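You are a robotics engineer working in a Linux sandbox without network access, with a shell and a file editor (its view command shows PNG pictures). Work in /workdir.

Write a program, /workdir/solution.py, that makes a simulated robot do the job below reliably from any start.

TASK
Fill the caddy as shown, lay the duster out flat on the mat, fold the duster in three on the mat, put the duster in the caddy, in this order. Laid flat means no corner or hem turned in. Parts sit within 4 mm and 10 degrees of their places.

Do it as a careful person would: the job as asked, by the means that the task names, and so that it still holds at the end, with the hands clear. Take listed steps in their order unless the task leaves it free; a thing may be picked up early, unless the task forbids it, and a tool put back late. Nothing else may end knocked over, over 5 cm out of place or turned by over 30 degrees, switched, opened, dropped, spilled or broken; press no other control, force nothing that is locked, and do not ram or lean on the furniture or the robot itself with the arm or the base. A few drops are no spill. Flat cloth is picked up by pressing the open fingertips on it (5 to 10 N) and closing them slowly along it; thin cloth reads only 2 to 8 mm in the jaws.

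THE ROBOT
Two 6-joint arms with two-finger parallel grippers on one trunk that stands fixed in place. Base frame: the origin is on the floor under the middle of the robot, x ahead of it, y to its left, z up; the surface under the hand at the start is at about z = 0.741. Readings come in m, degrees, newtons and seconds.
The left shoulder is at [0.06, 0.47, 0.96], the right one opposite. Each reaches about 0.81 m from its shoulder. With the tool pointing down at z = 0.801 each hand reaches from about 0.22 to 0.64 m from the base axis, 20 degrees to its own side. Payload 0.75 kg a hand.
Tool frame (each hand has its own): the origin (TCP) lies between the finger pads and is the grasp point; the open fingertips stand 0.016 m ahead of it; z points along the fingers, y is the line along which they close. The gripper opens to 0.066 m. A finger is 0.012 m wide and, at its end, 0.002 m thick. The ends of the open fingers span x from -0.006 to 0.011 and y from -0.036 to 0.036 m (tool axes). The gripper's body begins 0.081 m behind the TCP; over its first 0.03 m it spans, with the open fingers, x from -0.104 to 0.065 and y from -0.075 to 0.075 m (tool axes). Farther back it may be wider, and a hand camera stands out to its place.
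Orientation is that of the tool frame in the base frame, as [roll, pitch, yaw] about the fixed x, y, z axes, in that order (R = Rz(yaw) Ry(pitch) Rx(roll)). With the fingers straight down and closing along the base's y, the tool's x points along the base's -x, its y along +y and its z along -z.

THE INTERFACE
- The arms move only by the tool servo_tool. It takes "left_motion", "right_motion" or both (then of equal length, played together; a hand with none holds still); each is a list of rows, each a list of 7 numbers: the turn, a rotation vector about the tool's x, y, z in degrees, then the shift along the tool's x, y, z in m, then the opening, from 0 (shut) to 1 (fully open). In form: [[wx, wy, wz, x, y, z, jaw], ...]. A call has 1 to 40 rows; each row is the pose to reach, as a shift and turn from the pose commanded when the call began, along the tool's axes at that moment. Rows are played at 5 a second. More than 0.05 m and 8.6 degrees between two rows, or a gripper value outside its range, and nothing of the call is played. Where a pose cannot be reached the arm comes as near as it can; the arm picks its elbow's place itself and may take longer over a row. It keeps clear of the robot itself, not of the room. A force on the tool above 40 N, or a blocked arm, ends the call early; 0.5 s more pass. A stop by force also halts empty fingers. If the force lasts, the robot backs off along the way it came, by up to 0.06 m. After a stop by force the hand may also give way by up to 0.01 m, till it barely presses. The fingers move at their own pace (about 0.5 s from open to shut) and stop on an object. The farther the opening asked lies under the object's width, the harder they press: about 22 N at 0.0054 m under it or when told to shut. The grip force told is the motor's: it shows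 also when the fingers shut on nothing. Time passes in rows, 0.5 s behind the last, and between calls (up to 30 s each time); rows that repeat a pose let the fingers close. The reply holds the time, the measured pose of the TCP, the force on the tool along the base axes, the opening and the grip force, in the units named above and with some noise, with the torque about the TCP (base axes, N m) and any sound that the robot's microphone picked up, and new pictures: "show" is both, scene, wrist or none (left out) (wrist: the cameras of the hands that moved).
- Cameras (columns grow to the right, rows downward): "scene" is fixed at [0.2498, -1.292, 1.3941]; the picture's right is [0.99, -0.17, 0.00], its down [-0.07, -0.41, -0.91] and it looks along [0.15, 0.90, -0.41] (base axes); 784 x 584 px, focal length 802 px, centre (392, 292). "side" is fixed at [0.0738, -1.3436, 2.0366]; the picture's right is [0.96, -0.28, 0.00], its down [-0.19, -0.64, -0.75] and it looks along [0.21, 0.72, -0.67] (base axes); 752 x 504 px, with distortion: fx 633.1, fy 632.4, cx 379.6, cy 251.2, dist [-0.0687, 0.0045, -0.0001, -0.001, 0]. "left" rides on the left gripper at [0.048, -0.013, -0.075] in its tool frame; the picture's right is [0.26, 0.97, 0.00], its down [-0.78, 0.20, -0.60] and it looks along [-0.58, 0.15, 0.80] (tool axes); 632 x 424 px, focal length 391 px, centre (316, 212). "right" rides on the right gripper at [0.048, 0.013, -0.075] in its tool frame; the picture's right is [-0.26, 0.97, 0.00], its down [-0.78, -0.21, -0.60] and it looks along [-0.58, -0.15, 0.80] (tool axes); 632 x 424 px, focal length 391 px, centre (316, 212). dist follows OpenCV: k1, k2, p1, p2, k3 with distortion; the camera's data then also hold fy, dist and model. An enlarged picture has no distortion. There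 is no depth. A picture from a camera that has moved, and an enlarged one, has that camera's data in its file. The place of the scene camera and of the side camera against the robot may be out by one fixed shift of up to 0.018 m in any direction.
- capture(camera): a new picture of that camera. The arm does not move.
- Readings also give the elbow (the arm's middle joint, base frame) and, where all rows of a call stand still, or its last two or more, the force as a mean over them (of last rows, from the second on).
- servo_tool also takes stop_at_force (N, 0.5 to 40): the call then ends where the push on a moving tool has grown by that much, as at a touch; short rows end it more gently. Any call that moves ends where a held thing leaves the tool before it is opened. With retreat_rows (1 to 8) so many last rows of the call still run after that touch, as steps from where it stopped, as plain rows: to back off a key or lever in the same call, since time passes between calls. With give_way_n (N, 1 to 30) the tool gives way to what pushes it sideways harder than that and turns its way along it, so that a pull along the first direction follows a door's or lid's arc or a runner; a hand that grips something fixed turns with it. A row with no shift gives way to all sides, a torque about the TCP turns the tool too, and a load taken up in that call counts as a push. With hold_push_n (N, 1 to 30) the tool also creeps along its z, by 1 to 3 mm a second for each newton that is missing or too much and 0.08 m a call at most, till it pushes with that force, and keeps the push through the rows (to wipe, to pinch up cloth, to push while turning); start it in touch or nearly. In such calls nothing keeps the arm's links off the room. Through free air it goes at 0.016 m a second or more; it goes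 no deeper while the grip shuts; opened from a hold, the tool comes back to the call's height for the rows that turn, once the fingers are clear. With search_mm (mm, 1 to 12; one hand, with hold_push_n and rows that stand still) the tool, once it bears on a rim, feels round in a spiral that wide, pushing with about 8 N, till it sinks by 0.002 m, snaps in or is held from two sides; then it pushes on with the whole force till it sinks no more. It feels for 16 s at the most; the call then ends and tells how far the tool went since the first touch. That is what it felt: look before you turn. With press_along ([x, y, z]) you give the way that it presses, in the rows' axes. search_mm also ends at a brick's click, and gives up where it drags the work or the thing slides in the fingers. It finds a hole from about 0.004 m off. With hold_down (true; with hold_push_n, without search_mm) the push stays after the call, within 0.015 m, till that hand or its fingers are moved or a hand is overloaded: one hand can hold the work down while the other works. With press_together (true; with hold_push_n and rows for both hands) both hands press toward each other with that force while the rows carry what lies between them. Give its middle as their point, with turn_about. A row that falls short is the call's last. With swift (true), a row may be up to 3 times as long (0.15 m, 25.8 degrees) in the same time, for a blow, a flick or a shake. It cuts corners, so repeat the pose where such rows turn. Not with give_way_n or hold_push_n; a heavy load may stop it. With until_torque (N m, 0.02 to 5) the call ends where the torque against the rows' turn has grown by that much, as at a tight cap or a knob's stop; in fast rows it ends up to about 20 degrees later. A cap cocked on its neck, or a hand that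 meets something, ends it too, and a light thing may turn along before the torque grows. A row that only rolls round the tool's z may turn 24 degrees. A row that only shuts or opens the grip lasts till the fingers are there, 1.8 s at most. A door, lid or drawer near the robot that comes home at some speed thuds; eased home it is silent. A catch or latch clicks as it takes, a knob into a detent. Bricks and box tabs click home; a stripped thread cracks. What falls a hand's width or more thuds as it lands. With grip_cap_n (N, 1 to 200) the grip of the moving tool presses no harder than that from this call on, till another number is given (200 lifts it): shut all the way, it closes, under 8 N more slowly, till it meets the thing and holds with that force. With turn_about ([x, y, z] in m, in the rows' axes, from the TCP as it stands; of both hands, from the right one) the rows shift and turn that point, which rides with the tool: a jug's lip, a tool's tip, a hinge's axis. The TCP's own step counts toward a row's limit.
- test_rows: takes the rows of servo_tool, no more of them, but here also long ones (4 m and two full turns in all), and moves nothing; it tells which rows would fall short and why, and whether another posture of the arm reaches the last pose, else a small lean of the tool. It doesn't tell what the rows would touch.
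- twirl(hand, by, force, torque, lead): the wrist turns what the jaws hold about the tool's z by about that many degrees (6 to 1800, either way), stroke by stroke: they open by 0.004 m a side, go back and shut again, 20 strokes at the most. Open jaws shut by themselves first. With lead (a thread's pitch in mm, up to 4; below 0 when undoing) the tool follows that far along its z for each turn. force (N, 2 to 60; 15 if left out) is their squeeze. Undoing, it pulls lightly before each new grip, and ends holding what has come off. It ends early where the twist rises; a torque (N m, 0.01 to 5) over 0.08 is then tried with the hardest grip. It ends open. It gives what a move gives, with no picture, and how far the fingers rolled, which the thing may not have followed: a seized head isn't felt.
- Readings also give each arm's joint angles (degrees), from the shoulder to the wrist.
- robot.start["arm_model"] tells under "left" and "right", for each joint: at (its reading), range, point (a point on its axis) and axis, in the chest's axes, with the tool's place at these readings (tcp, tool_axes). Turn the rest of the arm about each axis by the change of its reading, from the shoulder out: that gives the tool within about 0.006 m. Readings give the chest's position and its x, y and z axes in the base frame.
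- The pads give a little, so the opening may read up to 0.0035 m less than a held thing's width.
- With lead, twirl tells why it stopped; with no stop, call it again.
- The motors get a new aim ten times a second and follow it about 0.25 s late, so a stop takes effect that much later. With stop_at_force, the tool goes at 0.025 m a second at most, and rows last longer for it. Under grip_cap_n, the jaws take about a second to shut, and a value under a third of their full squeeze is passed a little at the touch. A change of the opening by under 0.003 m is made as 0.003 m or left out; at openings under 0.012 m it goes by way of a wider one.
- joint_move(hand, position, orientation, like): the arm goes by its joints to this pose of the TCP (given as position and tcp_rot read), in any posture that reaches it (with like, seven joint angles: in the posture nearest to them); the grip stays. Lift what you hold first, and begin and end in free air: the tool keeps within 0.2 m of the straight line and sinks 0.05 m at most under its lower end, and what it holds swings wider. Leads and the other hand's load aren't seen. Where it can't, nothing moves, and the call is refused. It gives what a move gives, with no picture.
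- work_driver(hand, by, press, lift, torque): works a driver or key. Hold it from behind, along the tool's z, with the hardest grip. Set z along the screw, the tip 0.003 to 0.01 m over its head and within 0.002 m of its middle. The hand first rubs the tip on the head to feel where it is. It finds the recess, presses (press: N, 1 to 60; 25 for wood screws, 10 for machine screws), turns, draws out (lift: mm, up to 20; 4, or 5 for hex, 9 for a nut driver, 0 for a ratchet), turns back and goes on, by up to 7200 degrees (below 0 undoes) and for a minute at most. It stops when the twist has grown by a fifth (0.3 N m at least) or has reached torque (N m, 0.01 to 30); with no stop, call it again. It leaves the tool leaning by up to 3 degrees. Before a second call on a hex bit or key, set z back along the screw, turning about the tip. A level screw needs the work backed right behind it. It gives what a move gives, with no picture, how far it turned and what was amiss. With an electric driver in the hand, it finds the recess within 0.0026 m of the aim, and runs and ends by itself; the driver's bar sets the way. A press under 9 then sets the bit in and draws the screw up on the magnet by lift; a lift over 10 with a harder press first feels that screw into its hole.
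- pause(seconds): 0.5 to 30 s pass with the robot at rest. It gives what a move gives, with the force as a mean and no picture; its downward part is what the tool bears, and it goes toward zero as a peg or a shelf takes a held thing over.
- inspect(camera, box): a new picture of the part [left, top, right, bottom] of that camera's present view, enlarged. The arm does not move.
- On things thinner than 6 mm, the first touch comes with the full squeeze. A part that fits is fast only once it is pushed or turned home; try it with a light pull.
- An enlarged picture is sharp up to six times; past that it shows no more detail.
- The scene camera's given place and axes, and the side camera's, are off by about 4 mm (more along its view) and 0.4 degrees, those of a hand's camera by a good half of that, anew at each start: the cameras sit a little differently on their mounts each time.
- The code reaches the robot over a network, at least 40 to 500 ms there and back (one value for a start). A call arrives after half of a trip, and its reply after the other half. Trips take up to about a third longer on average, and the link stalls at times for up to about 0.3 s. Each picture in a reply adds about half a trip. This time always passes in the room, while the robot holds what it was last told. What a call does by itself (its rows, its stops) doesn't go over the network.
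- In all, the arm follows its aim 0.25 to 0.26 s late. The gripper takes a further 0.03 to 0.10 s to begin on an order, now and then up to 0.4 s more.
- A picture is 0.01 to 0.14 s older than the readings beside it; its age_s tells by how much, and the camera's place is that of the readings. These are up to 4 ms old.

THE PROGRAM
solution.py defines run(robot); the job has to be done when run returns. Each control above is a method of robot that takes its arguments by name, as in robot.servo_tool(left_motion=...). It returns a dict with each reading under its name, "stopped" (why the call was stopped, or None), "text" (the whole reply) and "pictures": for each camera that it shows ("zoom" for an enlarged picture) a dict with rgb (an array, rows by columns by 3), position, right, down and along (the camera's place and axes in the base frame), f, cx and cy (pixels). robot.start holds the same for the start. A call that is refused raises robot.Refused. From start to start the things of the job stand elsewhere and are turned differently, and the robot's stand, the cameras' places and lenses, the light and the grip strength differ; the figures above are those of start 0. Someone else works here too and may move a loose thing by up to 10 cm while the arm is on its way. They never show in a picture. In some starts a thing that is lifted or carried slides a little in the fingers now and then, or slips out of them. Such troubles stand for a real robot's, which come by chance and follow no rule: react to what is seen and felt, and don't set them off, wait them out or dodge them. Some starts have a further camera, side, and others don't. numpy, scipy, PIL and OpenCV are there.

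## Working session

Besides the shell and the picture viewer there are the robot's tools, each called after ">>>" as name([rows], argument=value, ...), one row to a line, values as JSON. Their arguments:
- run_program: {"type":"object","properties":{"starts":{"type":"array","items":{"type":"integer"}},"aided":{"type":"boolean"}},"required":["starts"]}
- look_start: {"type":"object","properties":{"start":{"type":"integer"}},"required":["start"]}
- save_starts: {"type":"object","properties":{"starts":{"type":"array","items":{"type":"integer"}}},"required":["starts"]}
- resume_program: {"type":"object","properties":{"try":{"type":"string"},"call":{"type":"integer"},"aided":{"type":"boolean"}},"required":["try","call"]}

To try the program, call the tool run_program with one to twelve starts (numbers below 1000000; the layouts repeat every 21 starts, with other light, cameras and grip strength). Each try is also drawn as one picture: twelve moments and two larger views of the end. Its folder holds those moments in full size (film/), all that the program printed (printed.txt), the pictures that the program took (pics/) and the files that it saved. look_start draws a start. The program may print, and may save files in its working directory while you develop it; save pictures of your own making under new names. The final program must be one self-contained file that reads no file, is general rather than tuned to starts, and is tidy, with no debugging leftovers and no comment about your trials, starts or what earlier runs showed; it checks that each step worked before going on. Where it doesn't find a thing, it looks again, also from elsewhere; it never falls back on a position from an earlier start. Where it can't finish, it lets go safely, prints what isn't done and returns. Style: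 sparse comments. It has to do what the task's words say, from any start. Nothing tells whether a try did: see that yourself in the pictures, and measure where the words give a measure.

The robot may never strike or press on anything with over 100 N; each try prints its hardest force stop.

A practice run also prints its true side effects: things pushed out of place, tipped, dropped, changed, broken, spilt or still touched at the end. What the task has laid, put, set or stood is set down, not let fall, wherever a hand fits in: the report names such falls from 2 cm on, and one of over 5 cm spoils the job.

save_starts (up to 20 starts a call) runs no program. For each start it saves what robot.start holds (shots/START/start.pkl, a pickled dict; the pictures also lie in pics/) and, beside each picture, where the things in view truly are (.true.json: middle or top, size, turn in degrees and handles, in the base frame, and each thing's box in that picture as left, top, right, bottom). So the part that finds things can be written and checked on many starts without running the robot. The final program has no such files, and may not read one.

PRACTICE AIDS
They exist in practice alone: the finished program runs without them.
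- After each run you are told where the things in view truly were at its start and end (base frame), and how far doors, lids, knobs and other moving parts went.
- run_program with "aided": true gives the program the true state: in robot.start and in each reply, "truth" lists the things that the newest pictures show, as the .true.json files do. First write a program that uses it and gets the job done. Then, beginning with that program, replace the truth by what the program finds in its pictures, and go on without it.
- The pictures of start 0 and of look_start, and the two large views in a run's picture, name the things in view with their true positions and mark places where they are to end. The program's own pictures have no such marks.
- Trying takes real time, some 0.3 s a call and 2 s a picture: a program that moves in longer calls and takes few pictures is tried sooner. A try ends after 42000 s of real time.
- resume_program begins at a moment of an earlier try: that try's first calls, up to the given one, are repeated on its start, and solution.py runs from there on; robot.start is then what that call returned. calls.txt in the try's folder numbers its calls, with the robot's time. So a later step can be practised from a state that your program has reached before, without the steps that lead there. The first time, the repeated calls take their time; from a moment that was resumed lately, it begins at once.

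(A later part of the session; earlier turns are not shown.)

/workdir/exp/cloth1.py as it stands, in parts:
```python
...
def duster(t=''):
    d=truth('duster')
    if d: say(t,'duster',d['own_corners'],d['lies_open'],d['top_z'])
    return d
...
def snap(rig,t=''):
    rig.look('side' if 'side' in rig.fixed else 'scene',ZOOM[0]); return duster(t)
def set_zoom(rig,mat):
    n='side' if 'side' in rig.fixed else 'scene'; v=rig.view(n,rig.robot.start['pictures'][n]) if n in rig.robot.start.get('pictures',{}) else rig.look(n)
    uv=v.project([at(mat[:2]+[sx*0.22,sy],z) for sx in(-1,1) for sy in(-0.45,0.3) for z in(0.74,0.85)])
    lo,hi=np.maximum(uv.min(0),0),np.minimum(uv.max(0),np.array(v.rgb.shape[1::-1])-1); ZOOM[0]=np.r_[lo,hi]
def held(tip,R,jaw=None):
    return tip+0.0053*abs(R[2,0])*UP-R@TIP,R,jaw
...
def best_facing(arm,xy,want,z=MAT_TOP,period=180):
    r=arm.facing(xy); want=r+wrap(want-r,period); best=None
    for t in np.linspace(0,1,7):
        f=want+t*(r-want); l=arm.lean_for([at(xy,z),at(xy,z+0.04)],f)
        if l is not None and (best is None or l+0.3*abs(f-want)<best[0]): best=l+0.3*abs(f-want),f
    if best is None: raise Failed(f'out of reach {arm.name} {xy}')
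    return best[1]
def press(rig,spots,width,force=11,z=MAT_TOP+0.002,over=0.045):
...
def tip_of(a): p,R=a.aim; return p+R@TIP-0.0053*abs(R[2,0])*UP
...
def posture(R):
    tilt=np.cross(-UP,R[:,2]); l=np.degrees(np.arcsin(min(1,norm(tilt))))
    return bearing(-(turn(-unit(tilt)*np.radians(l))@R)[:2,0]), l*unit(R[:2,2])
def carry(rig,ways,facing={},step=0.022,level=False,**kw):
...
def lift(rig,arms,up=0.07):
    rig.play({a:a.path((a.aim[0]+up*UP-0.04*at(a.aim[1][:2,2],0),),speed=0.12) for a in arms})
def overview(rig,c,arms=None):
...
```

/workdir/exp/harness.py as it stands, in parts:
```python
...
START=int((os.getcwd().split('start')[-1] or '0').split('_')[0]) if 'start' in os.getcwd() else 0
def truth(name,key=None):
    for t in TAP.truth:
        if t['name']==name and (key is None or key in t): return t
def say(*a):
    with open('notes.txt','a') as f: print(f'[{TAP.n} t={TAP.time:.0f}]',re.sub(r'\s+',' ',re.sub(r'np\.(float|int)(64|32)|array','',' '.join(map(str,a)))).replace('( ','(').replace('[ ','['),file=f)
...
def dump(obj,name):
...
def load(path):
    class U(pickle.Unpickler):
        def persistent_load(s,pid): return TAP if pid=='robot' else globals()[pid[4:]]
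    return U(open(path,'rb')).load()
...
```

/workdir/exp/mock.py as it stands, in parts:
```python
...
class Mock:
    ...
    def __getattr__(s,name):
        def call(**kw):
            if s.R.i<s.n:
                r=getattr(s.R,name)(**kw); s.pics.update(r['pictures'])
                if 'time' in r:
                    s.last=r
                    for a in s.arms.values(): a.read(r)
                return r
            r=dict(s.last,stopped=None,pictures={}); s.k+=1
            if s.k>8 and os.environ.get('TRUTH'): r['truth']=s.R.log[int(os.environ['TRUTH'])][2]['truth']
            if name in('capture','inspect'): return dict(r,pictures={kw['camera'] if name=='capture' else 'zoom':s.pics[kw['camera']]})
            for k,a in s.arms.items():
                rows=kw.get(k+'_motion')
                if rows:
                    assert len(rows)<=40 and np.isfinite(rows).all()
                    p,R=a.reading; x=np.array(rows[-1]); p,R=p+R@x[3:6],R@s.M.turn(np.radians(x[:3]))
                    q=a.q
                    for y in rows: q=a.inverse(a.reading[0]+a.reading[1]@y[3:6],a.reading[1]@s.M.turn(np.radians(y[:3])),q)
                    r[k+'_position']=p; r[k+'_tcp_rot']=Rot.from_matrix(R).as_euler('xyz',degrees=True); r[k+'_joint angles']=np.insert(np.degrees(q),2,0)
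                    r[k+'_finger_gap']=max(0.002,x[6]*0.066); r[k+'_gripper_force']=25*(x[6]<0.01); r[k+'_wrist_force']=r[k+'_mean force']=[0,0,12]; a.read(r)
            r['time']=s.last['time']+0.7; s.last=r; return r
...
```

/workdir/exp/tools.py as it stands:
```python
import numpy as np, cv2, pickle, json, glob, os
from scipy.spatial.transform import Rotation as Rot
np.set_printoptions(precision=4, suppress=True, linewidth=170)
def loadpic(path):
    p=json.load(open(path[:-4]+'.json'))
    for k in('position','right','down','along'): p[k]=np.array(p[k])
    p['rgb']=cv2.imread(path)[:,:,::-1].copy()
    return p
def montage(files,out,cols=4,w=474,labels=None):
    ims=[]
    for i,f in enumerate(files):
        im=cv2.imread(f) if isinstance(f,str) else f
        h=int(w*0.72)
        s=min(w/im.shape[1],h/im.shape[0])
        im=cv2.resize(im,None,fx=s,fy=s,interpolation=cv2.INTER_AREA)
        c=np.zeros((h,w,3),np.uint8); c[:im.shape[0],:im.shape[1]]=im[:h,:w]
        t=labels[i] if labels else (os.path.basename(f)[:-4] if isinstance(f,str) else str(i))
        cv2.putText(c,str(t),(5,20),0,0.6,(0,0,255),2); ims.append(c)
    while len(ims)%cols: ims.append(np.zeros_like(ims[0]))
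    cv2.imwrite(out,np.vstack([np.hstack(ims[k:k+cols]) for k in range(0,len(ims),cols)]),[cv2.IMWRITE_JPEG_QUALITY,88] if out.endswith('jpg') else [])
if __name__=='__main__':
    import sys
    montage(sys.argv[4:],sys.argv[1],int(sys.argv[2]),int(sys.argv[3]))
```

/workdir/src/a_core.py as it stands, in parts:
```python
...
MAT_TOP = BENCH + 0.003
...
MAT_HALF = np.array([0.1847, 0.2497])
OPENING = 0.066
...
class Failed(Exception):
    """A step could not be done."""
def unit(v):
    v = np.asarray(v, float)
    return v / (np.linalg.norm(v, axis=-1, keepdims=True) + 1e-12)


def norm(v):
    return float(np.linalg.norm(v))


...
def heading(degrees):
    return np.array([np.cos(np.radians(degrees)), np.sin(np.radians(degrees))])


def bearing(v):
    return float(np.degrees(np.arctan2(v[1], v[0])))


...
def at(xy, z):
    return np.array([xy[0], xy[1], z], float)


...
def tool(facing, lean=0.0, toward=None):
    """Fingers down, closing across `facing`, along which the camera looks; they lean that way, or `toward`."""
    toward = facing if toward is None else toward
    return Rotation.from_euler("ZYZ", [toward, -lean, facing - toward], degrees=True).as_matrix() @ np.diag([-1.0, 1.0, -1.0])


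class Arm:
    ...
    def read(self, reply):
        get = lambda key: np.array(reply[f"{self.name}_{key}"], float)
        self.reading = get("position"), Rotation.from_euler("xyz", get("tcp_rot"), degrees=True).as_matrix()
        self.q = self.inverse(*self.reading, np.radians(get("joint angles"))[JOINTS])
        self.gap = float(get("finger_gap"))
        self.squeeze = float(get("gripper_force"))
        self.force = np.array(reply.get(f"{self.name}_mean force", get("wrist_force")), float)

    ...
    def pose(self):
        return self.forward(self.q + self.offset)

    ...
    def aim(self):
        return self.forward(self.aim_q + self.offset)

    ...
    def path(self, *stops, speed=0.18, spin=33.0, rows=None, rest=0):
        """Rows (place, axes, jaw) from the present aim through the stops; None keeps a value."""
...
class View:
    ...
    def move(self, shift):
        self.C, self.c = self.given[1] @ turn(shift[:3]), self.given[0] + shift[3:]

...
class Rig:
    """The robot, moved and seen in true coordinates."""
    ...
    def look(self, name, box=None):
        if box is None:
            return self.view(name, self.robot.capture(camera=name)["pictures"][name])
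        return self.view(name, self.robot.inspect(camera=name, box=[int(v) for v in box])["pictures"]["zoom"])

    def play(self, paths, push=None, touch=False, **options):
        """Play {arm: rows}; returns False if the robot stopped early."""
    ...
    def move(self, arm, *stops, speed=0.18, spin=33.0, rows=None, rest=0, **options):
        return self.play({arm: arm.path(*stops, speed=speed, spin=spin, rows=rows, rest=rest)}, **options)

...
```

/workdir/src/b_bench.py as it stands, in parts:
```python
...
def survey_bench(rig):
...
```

```bash
cd /workdir; for s in 0 19 21 40 42 61; do echo == $s; grep -h -E "TRIAL|duster|CRASH|too close" runs/012_start$s/notes.txt | sed -e 's/ duster.*\]\]/ open/' -e 's/^\[[0-9]* t=[0-9]*\]//' -e 's/0\.00//g' | tr -d '()[],' | cut -c1-130 | awk '/TRIAL/{printf "\n"}{printf "%s |",$0}'; echo; done
```

```text
== 0
 start open 1.0 0.756 | dragged open 0.91 0.767 |
 TRIAL diag 0.03 7 hold 4.5 4.7 -> 18 21 46 3.4 84 19.9 46 2.7 84 19.8 42 2.4 84 20.6 18 21.7 84 20.1 10.3 |  open 0.92 0.762 |
 TRIAL scoop 0.03 7 hold 6.6 11.9 -> 14 1 18 22.1 1 22.2 3.4 |  open 0.94 0.765 |
 TRIAL edge 0.03 7 hold 5.0 11.8 -> 0.0 14 0.0 17.2 14 22.3 4.9 |  open 0.94 0.761 |
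 TRIAL diag 0.04 7 hold 4.9 11.1 -> 18 24 73 5.1 59 5.3 7 3.5 24 21.6 7 3.3 24 22.3 7 3.5 24 22.1 10.1 |  open 0.88 0.762 |
 TRIAL scoop 0.04 7 hold 6.1 9.6 -> 24 21 38 5.5 21 22.0 38 5.8 21 22.3 38 5.5 21 21.4 38 5.0 21 22.2 10.0 |  open 0.93 0.762 |
 TRIAL edge 0.04 7 hold 4.7 12.7 -> 18 18 18 21.7 53 3.7 18 21.9 53 3.8 18 22.0 53 3.6 18 22.2 53 3.8 10.0 |  open 0.96 0.757 |
 TRIAL diag 0.022 7 hold 5.3 13.4 -> 1 0.0 1 21.9 0.0 16.9 4.8 |  open 0.96 0.755 |
 TRIAL scoop 0.022 7 hold 4.7 14.3 -> 0.0 0.0 0.0 17.4 0.0 16.7 3.4 |  open 0.92 0.752 |
 TRIAL edge 0.022 7 hold 4.5 14.4 -> 0.0 21 0.0126 0.0 0.0136 0.1 0.0 17.5 84 19.9 0.0 17.6 84 19.8 0.0 18.0 8 20.0 5.4 |  open 0.85 0.761 |
== 19
 start open 1.0 0.746 | dragged open 0.89 0.761 |
 TRIAL diag 0.03 16 slow 21.5 18.4 -> 21 12 3 7.1 45 4.0 27 6.7 45 3.6 24 5.0 42 3.0 21 4.7 12 27.9 9.9 |  open 0.87 0.77 |
 TRIAL scoop 0.03 16 slow 18.8 18.3 -> 18 15 18 27.9 15 28.2 2.6 |  open 0.9 0.764 |
 TRIAL edge 0.03 16 slow 22.2 21.1 -> 21 18 33 8.6 54 5.3 3 8.2 51 3.8 27 6.2 51 3.3 24 6.1 45 2.9 9.0 |  open 0.89 0.758 |
 TRIAL diag 0.04 16 slow 22.7 21.1 -> 18 24 0.0222 0.1 0.0231 0.1 18 28.4 24 4.1 18 28.0 24 3.0 18 27.5 24 2.8 4.6 |  open 0.89 0.763 |
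 TRIAL scoop 0.04 16 slow 22.0 19.8 -> 18 18 0.0147 0.1 0.012 0.1 18 28.1 18 27.8 3.8 |  open 0.92 0.761 |
 TRIAL edge 0.04 16 slow 22.7 20.3 -> 21 18 6 19.3 57 4.6 21 9.3 57 5.2 21 8.4 51 3.4 21 8.4 18 27.3 9.4 |  open 0.92 0.758 |
 TRIAL diag 0.022 16 slow 21.2 20.8 -> 18 0.0 18 28.3 39 4.3 18 28.1 36 3.0 18 28.0 0.0 21.5 8.6 |  open 0.93 0.758 |
 TRIAL scoop 0.022 16 slow 17.3 19.8 -> 0.0 0.0 0.0 21.6 27 3.8 0.0 22.4 0.0 21.8 12.5 |  open 0.95 0.758 |
 TRIAL edge 0.022 16 slow 17.1 22.1 -> 18 18 57 28.0 84 28.0 57 27.7 84 27.2 57 28.2 81 26.0 54 28.4 81 25.9 5.4 |  open 0.97 0.754 |
== 21
 start open 1.0 0.756 | dragged open 0.87 0.76 |
 TRIAL diag 0.03 10 slow 16.0 15.8 -> 18 18 18 33.3 54 6.6 18 32.9 5 6.2 18 32.9 5 5.7 18 32.8 47 4.6 10.5 |  open 0.83 0.763 |
 TRIAL scoop 0.03 10 slow 15.2 15.1 -> 18 11 18 33.1 5 4.4 18 32.8 5 5.2 18 32.7 5 4.0 18 33.3 14 33.3 11.1 |  open 0.86 0.759 |
 TRIAL edge 0.03 10 slow 14.7 16.1 -> 18 11 18 33.2 14 33.5 2.7 |  open 0.88 0.76 |
 TRIAL diag 0.04 10 slow 15.3 14.6 -> 18 25 0.0126 1.5 0.014 0.1 18 32.6 25 32.9 3.5 |  open 0.84 0.761 |
 TRIAL scoop 0.04 10 slow 15.0 15.8 -> 29 14 4 6.7 14 32.8 32 5.0 14 33.2 32 4.6 14 33.2 32 3.4 14 33.2 9.5 |  open 0.89 0.765 |
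 TRIAL edge 0.04 10 slow 14.9 16.1 -> 18 18 0.0126 2.6 0.0148 0.0 47 6.0 18 32.8 43 4.9 18 32.7 43 4.9 18 33.4 5.6 |  open 0.88 0.77 |
 TRIAL diag 0.022 10 slow 16.8 16.7 -> 14 0.0 36 4.0 32 4.2 14 25.5 0.0 26.2 8.0 |  open 0.88 0.767 |
 TRIAL scoop 0.022 10 slow 15.8 15.0 -> 14 11 5 5.9 4 4.3 47 4.9 4 3.8 14 32.9 4 3.8 14 33.3 11 32.4 10.1 |  open 0.9 0.766 |
 TRIAL edge 0.022 10 slow 15.3 12.6 -> 0.0 0.0 0.0 25.7 0.0 25.8 2.6 |  open 0.92 0.763 |
== 40
 start open 1.0 0.746 | dragged open 0.89 0.761 |
 TRIAL diag 0.03 10 fast 16.1 13.0 -> 23 16 23 3.8 16 32.5 23 3.8 16 32.7 23 3.6 16 33.0 23 3.5 16 32.8 8.1 |  open 0.88 0.765 |
 TRIAL scoop 0.03 10 fast 15.2 13.9 -> 18 16 35 8.6 16 33.0 35 8.5 16 33.1 32 7.1 16 33.1 25 5.6 16 33.3 8.1 |  open 0.92 0.763 |
 TRIAL edge 0.03 10 fast 16.6 13.7 -> 0.0 18 41 4.5 21 5.3 39 4.0 21 5.3 0.0 25.8 18 4.6 0.0 25.6 18 5.0 8.7 |  open 0.88 0.764 |
 TRIAL diag 0.04 10 fast 11.9 16.1 -> 16 18 32 4.2 18 33.5 3 4.5 18 33.2 3 3.3 18 32.8 16 33.6 18 33.2 8.7 |  open 0.83 0.763 |
 TRIAL scoop 0.04 10 fast 13.5 14.9 -> 0.0 16 25 5.4 16 33.4 16 2.3 16 32.9 14 1.2 16 33.3 14 1.0 16 33.7 8.6 |  open 0.9 0.762 |
 TRIAL edge 0.04 10 fast 15.2 15.6 -> 0.0 21 35 3.9 32 5.7 0.0 25.9 28 4.0 0.0 25.6 25 3.7 0.0 26.3 25 3.9 8.7 |  open 0.92 0.761 |
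 TRIAL diag 0.022 10 fast 16.2 14.7 -> 21 0.0 23 4.4 0.0 25.7 21 4.3 0.0 25.8 21 3.8 0.0 25.7 21 3.5 0.0 26.0 8.2 |  open 0.86 0.763 |
 TRIAL scoop 0.022 10 fast 10.4 13.9 -> 0.0 09 09 5.3 09 33.3 07 4.5 09 32.6 0.0 1.5 09 33.4 0.0 1.2 09 32.6 3.9 |  open 0.89 0.763 |
 TRIAL edge 0.022 10 fast 16.9 13.2 -> 0.0 0.0 0.0 25.6 0.0 25.6 3.2 |  open 0.89 0.761 |
== 42
 start open 1.0 0.756 | dragged open 0.97 0.76 |
 TRIAL diag 0.03 5 slow 9.1 10.6 -> 19 0.0 19 19.2 0.0 16.4 6.8 |  open 0.98 0.753 |
 TRIAL scoop 0.03 5 slow 9.7 10.1 -> 14 0.0 14 22.9 5 2.4 14 23.3 5 2.5 14 23.5 0.0 18.6 9.0 |  open 0.99 0.752 |
 TRIAL edge 0.03 5 slow 10.0 10.2 -> 0.0 19 0.0119 0.3 0.0151 0.0 0.0 17.7 36 2.9 0.0 18.0 34 2.5 0.0 18.7 32 2.5 4.5 |  open 0.98 0.76 |
 TRIAL diag 0.04 5 slow 10.3 8.9 -> 19 18 19 23.3 18 22.7 2.0 |  open 0.92 0.767 |
 TRIAL scoop 0.04 5 slow 7.0 11.4 -> 17 18 17 6.6 18 22.8 17 6.9 18 22.8 17 6.7 18 22.9 17 6.8 18 23.6 9.4 |  open 0.97 0.756 |
 TRIAL edge 0.04 5 slow 8.3 10.5 -> 18 22 18 22.9 26 9.2 18 22.8 25 9.5 18 23.0 25 9.3 18 22.8 25 9.1 9.2 |  open 0.98 0.754 |
 TRIAL diag 0.022 5 slow 5.6 12.8 -> 0.0 0.0 0.0 18.4 0.0 18.0 2.1 |  open 0.98 0.754 |
 TRIAL scoop 0.022 5 slow 3.9 7.3 -> 0.0 0.0 0.0 18.5 0.0 17.1 1.5 |  open 0.98 0.754 |
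 TRIAL edge 0.022 5 slow 7.4 11.3 -> 0.0 24 0.0 18.2 3 4.4 0.0 18.0 3 3.8 0.0 18.0 29 4.4 0.0 18.7 28 3.5 9.2 |  open 0.98 0.755 |
== 61
 start open 1.0 0.746 | dragged open 0.9 0.759 |
 TRIAL diag 0.03 8 cap 14.5 13.2 -> 18 19 21 7.9 98 7.7 18 24.0 77 18.8 18 24.1 74 18.5 18 23.5 74 18.2 7.8 |  open 0.87 0.77 |
 TRIAL scoop 0.03 8 cap 14.1 13.3 -> 0.0 16 9 5.3 54 5.0 82 4.0 51 4.6 82 4.2 46 3.4 82 4.4 16 24.2 7.4 |  open 0.9 0.763 |
 TRIAL edge 0.03 8 cap 14.6 11.4 -> 0.0 21 53 3.9 22 7.6 0.0 7.5 22 7.5 0.0 8.5 21 8.0 0.0 8.3 21 7.7 7.3 |  open 0.9 0.758 |
 TRIAL diag 0.04 8 cap 13.4 9.7 -> 19 22 26 4.7 22 9.4 26 4.5 22 9.2 24 4.6 22 9.5 22 4.5 22 9.3 7.7 |  open 0.88 0.76 |
 TRIAL scoop 0.04 8 cap 14.9 12.2 -> 0.0 77 9 5.0 0.011 4.2 88 4.9 78 14.8 86 3.5 78 14.1 82 3.3 77 13.9 7.8 |  open 0.9 0.757 |
 TRIAL edge 0.04 8 cap 13.8 13.3 -> 18 21 0.0142 4.6 22 8.0 72 7.9 22 7.7 66 6.5 22 8.2 18 24.6 22 8.3 8.5 |  open 0.9 0.757 |
 TRIAL diag 0.022 8 cap 12.5 12.1 -> 18 18 19 8.0 22 6.3 18 24.7 22 6.9 18 23.8 22 6.1 18 23.6 21 5.3 7.1 |  open 0.89 0.759 |
 TRIAL scoop 0.022 8 cap 10.4 12.0 -> 0.0 0.0 0.0 3.6 0.0 15.5 0.0 3.1 0.0 16.2 0.0 3.7 0.0 15.5 0.0 3.3 0.0 15.8 9.6 |  open 0.9 0.754 |
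 TRIAL edge 0.022 8 cap 11.9 11.9 -> 0.0 0.0 0.0 4.5 0.0 18.7 0.0 4.6 0.0 18.6 0.0 3.9 0.0 18.8 0.0 4.6 0.0 18.4 6.0 |  open 0.91 0.751 |
```

```bash
cd /workdir && python3 - <<'E'
import pickle,glob,os
for d in sorted(glob.glob('runs/012_*')):
    L=pickle.load(open(d+'/log.pkl','rb')); print(d,round(L[-1][2]['wall']),round(os.path.getmtime(d+'/log.pkl')-L[-1][2]['wall'])%10000)
E
ls runs/010_start1/pics/*right.png | tail -3; ls runs/012_start42/pics/*.png | tail -3; python3 exp/tools.py v/a.jpg 3 600 runs/010_start6/pics/037_right.png $(ls runs/010_start1/pics/*right.png | tail -3|head -2) $(ls runs/012_start19/pics/*right.png | tail -1) shots/5/pics/000_left.png shots/18/pics/000_scene.png
```

```text
runs/012_start0 1895 4943
runs/012_start19 1962 4943
runs/012_start21 2211 4944
runs/012_start40 2090 4944
runs/012_start42 1989 4944
runs/012_start61 2352 4944
runs/010_start1/pics/036_right.png
runs/010_start1/pics/054_right.png
runs/010_start1/pics/071_right.png
runs/012_start42/pics/040_right.png
runs/012_start42/pics/176_right.png
runs/012_start42/pics/177_left.png
```

View /workdir/v/a.jpg

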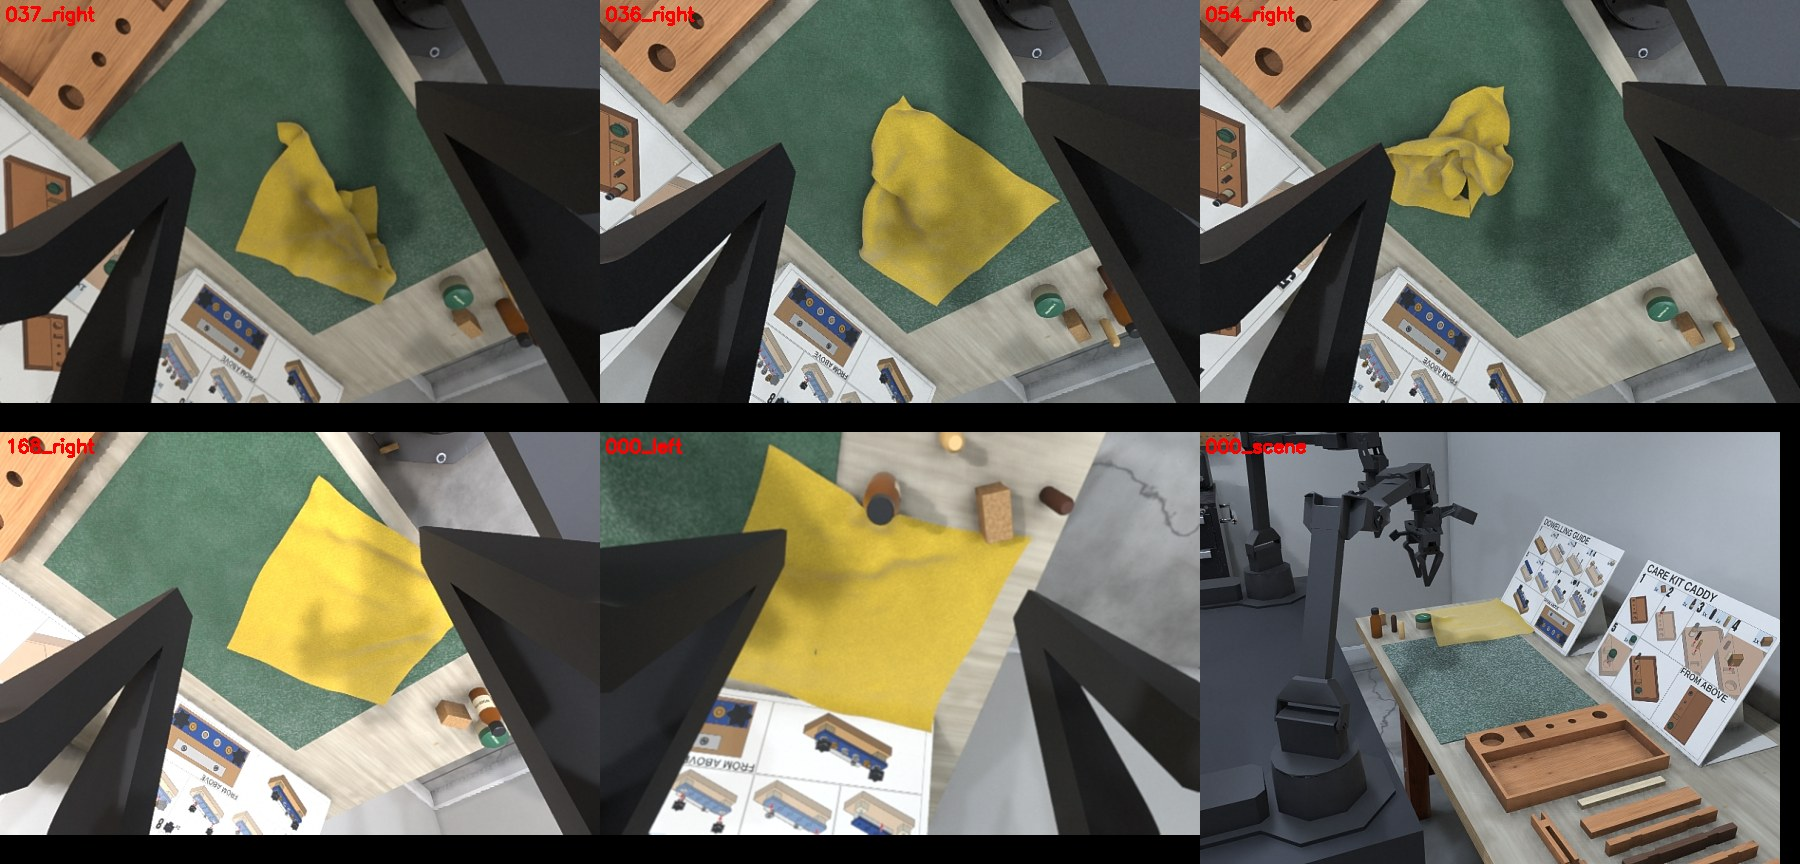

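```bash
cd /workdir && cat > exp/e9.py <<'E'
Z=MAT_TOP+0.002
def inw(P,k): return unit(unit(P[k-1]-P[k])+unit(P[(k+1)%4]-P[k]))
def nip(rig,S,w,force=10,z=Z):
    todo=dict(S)
    for attempt in range(3):
        push=press(rig,todo,w,force=force,z=z,over=0.035); J=list(np.linspace(w,0.016,3)[1:]/OPENING)+[0.0]
        rig.play({a:[a.aim+(x,) for x in J] for a in todo},push=push)
        for _ in range(2):
            if all(a.squeeze>2 and a.gap<0.009 for a in todo) and not rig.stopped: break
            rig.play({a:[a.aim+(0.0,)] for a in todo},push=push)
        g=[(a.gap,a.squeeze) for a in todo]
        for _ in range(2):
            if rig.play({a:a.path((held(at(S[a][0],z+0.015),a.aim[1])[0],None,0.0),speed=0.04) for a in todo},touch=True): break
        say('nip',g,[(a.gap,a.squeeze) for a in todo])
        todo={a:s for a,s in todo.items() if a.gap<0.0006}
        if not todo: return
        lift(rig,todo,0.02); force+=4; w=min(0.06,w+0.005)
    raise Failed('no pinch')
def slack(rig):
    L,R=rig.arms; u=unit(L.pose[0]-R.pose[0]); short=(L.aim[0]-L.pose[0]-R.aim[0]+R.pose[0])@u; say('short',short)
    if short>0.008: rig.play({a:a.path((a.aim[0]-a.side*u*(0.5*short+0.008),),speed=0.05) for a in rig.arms},touch=True)
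    return short
def put(rig,arms,w,out={},z=Z,push=5,up=0.05):
    P={a:held(at(tip_of(a),z),a.aim[1])[0] for a in arms}; F={a:push for a in arms}
    rig.play({a:a.path((P[a],),speed=0.06) for a in arms},push=F)
    O={a:at(out.get(a,[0,0]),0) for a in arms}
    rig.play({a:a.path((P[a]+0.5*O[a],None,w/OPENING),rows=3)+[(P[a]+t*O[a],a.aim[1],w/OPENING) for t in(0.75,1.0)] for a in arms},push=F)
    lift(rig,arms,up)
def main(robot):
    V={1:'edge w',2:'scoop s',6:'diag w',22:'edge s',10:'diag s',15:'scoop w',16:'edge w',19:'edge w',40:'scoop s',61:'diag w'}[START].split()
    rig=Rig(robot); sv=survey_bench(rig); L,Rr=rig.arms; m=sv.mat; set_zoom(rig,m)
    shift=m[:2]-np.array(truth('mat')['top'][:2]); tray=truth('caddy','top') or [t for t in robot.start['truth'] if t['name']=='caddy' and 'top' in t][0]
    def corners(t):
        overview(rig,mid,[Rr]); return np.array(duster(t)['own_corners'])[:,:2]+shift
    x0=m[0]-MAT_HALF[0]+0.02; yc=max(0,m[1]-0.065); mid=np.array([x0+0.14,yc])
    T=mid+0.14*np.array([[-1,1],[-1,-1],[1,-1],[1,1]]); w=0.038; d=0.028
    C=np.array(snap(rig,'start')['own_corners'])[:,:2]+shift; g=C[1]+0.032*inw(C,1)
    rig.move(Rr,([0.3,-0.35,1.0],tool(0)))
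    nip(rig,{L:(g,best_facing(L,g,45))},w,z=Z-0.002)
    goal=np.array([x0+0.115,yc-0.07])
    carry(rig,{L:[at(goal,Z+0.015)]},{L:posture(L.aim[1])[0]+(0 if START in(1,2,6,22) else -0)},step=0.03,level=False)
    rig.play({L:L.path((None,None,w/OPENING))},touch=True); lift(rig,[L],0.04)
    C=corners('dragged')
    def take(pair):
        G={a:C[k]+d*inw(C,k) for a,k in zip(rig.arms,pair)}
        nip(rig,{a:(G[a],best_facing(a,G[a],bearing(inw(C,k)))) for a,k in zip(rig.arms,pair)},w); return G
    def pull(pair):
        G=take(pair); K=dict(zip(rig.arms,pair)); E=lambda e:{a:[at(T[k]+(d-e)*inw(T,k),Z+0.015)] for a,k in K.items()}
        F={a:best_facing(a,T[k],posture(a.aim[1])[0],period=360) for a,k in K.items()}
        carry(rig,E(0.006),F,step=0.012,level=True,touch=True); carry(rig,E(-0.004),step=0.005,level=True,touch=True); slack(rig)
        put(rig,rig.arms,w,{a:-0.012*inw(T,k) for a,k in K.items()})
    def lay(hang):
        G=take((0,1)); e=d*0.707; y={a:yc+a.side*(0.14-e-0.008) for a in rig.arms}; xa,xb=x0+0.31,x0+e
        F={a:-a.side*45 for a in rig.arms}
        if hang:
            c=(G[L]+G[Rr])/2
            carry(rig,{a:[at([0.6*c[0]+0.4*xa,y[a]],0.93),at([xa,y[a]],Z+0.29)] for a in rig.arms},F,step=0.03); snap(rig,'hung')
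            carry(rig,{a:[at([xa+0.1*(xb-xa),y[a]],Z+0.25),at([xa+0.85*(xb-xa),y[a]],Z+0.03),at([xb,y[a]],Z+0.012)] for a in rig.arms},step=0.025,level=True)
        else: carry(rig,{a:[at([xb,y[a]],Z+0.012)] for a in rig.arms},F,step=0.015,level=True)
        slack(rig); put(rig,rig.arms,w,{a:-0.012*inw(T,k) for a,k in((L,0),(Rr,1))})
    lay(truth('duster')['lies_open']<0.85); C=corners('laid')
    for pair in((0,2),(3,1),(0,2)):
        if truth('duster')['lies_open']>0.965 and np.abs(C-T).max()<0.025: break
        pull(pair); C=corners('pulled'); say(((C-T)*1e3).round(0).tolist())
    dump((rig,sv),'flat'); w=0.036; inset=0.011
    n=unit(C[0]+C[1]-C[2]-C[3]); side=norm(C[0]+C[1]-C[2]-C[3])/2
    for far in(True,False):
        K={L:3,Rr:2} if far else {L:0,Rr:1}; kind='edge' if far else V[0]; v=n if far else -n; S={}; O={}
        for a,k in K.items():
            e=unit(C[K[Rr if a is L else L]]-C[k])
            if kind=='edge': g=C[k]+(w/2+0.008)*e+inset*v; S[a]=g,best_facing(a,g,bearing(v)); O[a]=-0.015*e+0.01*v
            if kind=='diag': g=C[k]+0.028*inw(C,k); S[a]=g,best_facing(a,g,bearing(inw(C,k))); O[a]=-0.008*e+0.015*v
            if kind=='scoop': g=C[k]+0.015*e+(w/2-0.008)*v; S[a]=g,-a.side*90+bearing(v); O[a]=0.02*v
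        nip(rig,S,w); Lp=side/3-0.004-(S[L][0]-C[K[L]])@v
        carry(rig,{k:[at(g+v*u*Lp,Z+h) for u,h in((0.3,0.45*Lp),(1.0,0.85*Lp),(1.6,0.45*Lp),(1.95,0.018))] for k,(g,f) in S.items()},step=0.014,level=True)
        put(rig,rig.arms,0.028,O,z=Z+(0.005 if far else 0.008),push=0); C2=corners('folded')
    rig.look('right',[190,70,440,330]); dump((rig,sv),'folded')
    e=np.array([-n[1],n[0]]); end=C[1]-n*side/2; end+=e*((C2[1]+C2[2])/2-end)@e[:,None] if False else e*(((C2[1]+C2[2])/2-end)@e)
    e=-e if e[1]<0 else e
    w=0.06 if V[1]=='w' else 0.05; g,f=(end+0.025*e,bearing(e)) if V[1]=='w' else (end+(w/2-0.008)*e,bearing(e)-90)
    rig.move(L,([0.3,0.35,1.0],tool(0)))
    nip(rig,{Rr:(g,f)},w,force=12,z=Z+(0.004 if V[1]=='w' else 0))
    carry(rig,{Rr:[at(g+0.03*e,0.81),at(g+0.12*e,0.95),at(g+0.12*e,1.05)]},step=0.03); snap(rig,'hung')
    c=np.array(tray['top'][:2])+shift; u=heading(tray['yaw']+90)
    carry(rig,{Rr:[at(g+0.05*e,1.13),at(c+0.06*u,1.13)]},{Rr:f-bearing(e)+bearing(u)+(0 if V[1]=='w' else 10)},step=0.03)
    carry(rig,{Rr:[at(c+0.10*u,1.07),at(c+0.145*u,1.03)]},step=0.02); rig.look('scene'); duster('above')
    carry(rig,{Rr:[at(c+0.135*u,1.0),at(c+0.02*u,0.895),at(c-0.10*u,0.785),at(c-0.112*u,0.765)]},step=0.02,level=True); duster('laid')
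    put(rig,[Rr],w*0.8,z=0.753,push=3,up=0.1); rig.move(Rr,(at(c-0.13*u,1.05),tool(0,-15),1.0)); rig.look('right'); duster('end')
E
cat src/a_core.py src/b_bench.py exp/harness.py exp/cloth1.py exp/e9.py > solution.py; for s in 1 2 6; do TRUTH=30 python3 exp/mock.py runs/010_start1 19 $s; done;  TRUTH=33 python3 exp/mock.py runs/011_start40 19 40
```

```text
crash
[88 t=62] CRASH Traceback (most recent call last): File "/workdir/solution.py", line 673, in run try: main(TAP) ~~~~^^^^^ File "/workdir/solution.py", line 839, in main if kind=='edge': g=C[k]+(w/2+0.008)*e+inset*v; S[a]=g,best_facing(a,g,bearing(v)); O[a]=-0.015*e+0.01*v ~~~~~~~~~~~^^^^^^^^^^^^^^^^ File "/workdir/solution.py", line 700, in best_facing if best is None: raise Failed(f'out of reach {arm.name} {xy}') ^^^^^^^^^^^^^^^^^^^^^^^^^^^^^^^^^^^^^^^^^^^^^ solution.Failed: out of reach right [0.5324 0.0692] 
[88 t=62] end

crash
[88 t=62] CRASH Traceback (most recent call last): File "/workdir/solution.py", line 673, in run try: main(TAP) ~~~~^^^^^ File "/workdir/solution.py", line 839, in main if kind=='edge': g=C[k]+(w/2+0.008)*e+inset*v; S[a]=g,best_facing(a,g,bearing(v)); O[a]=-0.015*e+0.01*v ~~~~~~~~~~~^^^^^^^^^^^^^^^^ File "/workdir/solution.py", line 700, in best_facing if best is None: raise Failed(f'out of reach {arm.name} {xy}') ^^^^^^^^^^^^^^^^^^^^^^^^^^^^^^^^^^^^^^^^^^^^^ solution.Failed: out of reach right [0.5324 0.0692] 
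[88 t=62] end

crash
[88 t=62] CRASH Traceback (most recent call last): File "/workdir/solution.py", line 673, in run try: main(TAP) ~~~~^^^^^ File "/workdir/solution.py", line 839, in main if kind=='edge': g=C[k]+(w/2+0.008)*e+inset*v; S[a]=g,best_facing(a,g,bearing(v)); O[a]=-0.015*e+0.01*v ~~~~~~~~~~~^^^^^^^^^^^^^^^^ File "/workdir/solution.py", line 700, in best_facing if best is None: raise Failed(f'out of reach {arm.name} {xy}') ^^^^^^^^^^^^^^^^^^^^^^^^^^^^^^^^^^^^^^^^^^^^^ solution.Failed: out of reach right [0.5324 0.0692] 
[88 t=62] end

crash
[45 t=36] CRASH Traceback (most recent call last): File "/workdir/solution.py", line 673, in run try: main(TAP) ~~~~^^^^^ File "/workdir/solution.py", line 832, in main pull(pair); C=corners('pulled'); say(((C-T)*1e3).round(0).tolist()) ~~~~^^^^^^ File "/workdir/solution.py", line 816, in pull G=take(pair); K=dict(zip(rig.arms,pair)); E=lambda e:{a:[at(T[k]+(d-e)*inw(T,k),Z+0.015)] for a,k in K.items()} File "/workdir/solution.py", line 814, in take nip(rig,{a:(G[a],best_facing(a,G[a],bearing(inw(C,k)))) for a,k in zip(rig.arms,pair)},w); return G ~~~~~~~~~~~^^^^^^^^^^^^^^^^^^^^^^^^^^ File "/workdir/solution.py", line 700, in best_facing if best is None: raise Failed(f'out of reach {arm.name} {xy}') ^^^^^^^^^^^^^^^^^^^^^^^^^^^^^^^^^^^^^^^^^^^^^ solution.Failed: out of reach right [0.6278 -0.0271] 
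[45 t=36] end
```

```bash
cd /workdir && python3 - <<'E'
s=open('exp/mock.py').read()
s=s.replace("            if name in('capture'","""            if s.k>8 and os.environ.get('IDEAL'):
                m=[t for t in s.start['truth'] if t['name']=='mat'][0]['top']; x0=m[0]-0.165; y=max(0,m[1]-0.065)
                r['truth']=[t for t in s.start['truth'] if t['name']!='duster']+[dict(name='duster',own_corners=[[x0+a,y+b,0.744] for a,b in((0,.14),(0,-.14),(.28,-.14),(.28,.14))],lies_open=0.8,top_z=0.75)]
            if name in('capture'""")
open('exp/mock.py','w').write(s)
E
for s in 1 2 6; do IDEAL=1 python3 exp/mock.py runs/010_start1 19 $s; done;  for s in 40 19; do IDEAL=1 python3 exp/mock.py runs/011_start40 19 $s; done
```

```text
[135 t=91] end duster [[0.275, 0.14, 0.744], [0.275, -0.14, 0.744], [0.555, -0.14, 0.744], [0.555, 0.14, 0.744]] 0.8 0.75
[135 t=91] end

[135 t=91] end duster [[0.275, 0.14, 0.744], [0.275, -0.14, 0.744], [0.555, -0.14, 0.744], [0.555, 0.14, 0.744]] 0.8 0.75
[135 t=91] end

[135 t=91] end duster [[0.275, 0.14, 0.744], [0.275, -0.14, 0.744], [0.555, -0.14, 0.744], [0.555, 0.14, 0.744]] 0.8 0.75
[135 t=91] end

[135 t=92] end duster [[0.32499999999999996, 0.14, 0.744], [0.32499999999999996, -0.14, 0.744], [0.605, -0.14, 0.744], [0.605, 0.14, 0.744]] 0.8 0.75
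[135 t=92] end

[133 t=91] end duster [[0.32499999999999996, 0.14, 0.744], [0.32499999999999996, -0.14, 0.744], [0.605, -0.14, 0.744], [0.605, 0.14, 0.744]] 0.8 0.75
[133 t=91] end
```

```bash
cd /workdir && python3 -c "
import pickle
s=pickle.load(open('shots/1/start.pkl','rb')); print(s['arm_model']['left']['range'],s['arm_model']['right']['range'])"; sed -i 's/best_facing(L,g,45))},w,z=Z-0.002)/-45)},w,z=Z-0.002)/' exp/e9.py; cat src/a_core.py src/b_bench.py exp/harness.py exp/cloth1.py exp/e9.py > solution.py; IDEAL=1 python3 exp/mock.py runs/010_start1 19 1
```

```text
[[-175.0, 175.0], [-104.0, 70.0], [0.0, 0.0], [2.0, 178.0], [-175.0, 175.0], [-105.0, 126.0], [-175.0, 175.0]] [[-175.0, 175.0], [-104.0, 70.0], [0.0, 0.0], [2.0, 178.0], [-175.0, 175.0], [-105.0, 126.0], [-175.0, 175.0]]
[135 t=91] end duster [[0.275, 0.14, 0.744], [0.275, -0.14, 0.744], [0.555, -0.14, 0.744], [0.555, 0.14, 0.744]] 0.8 0.75
[135 t=91] end
```

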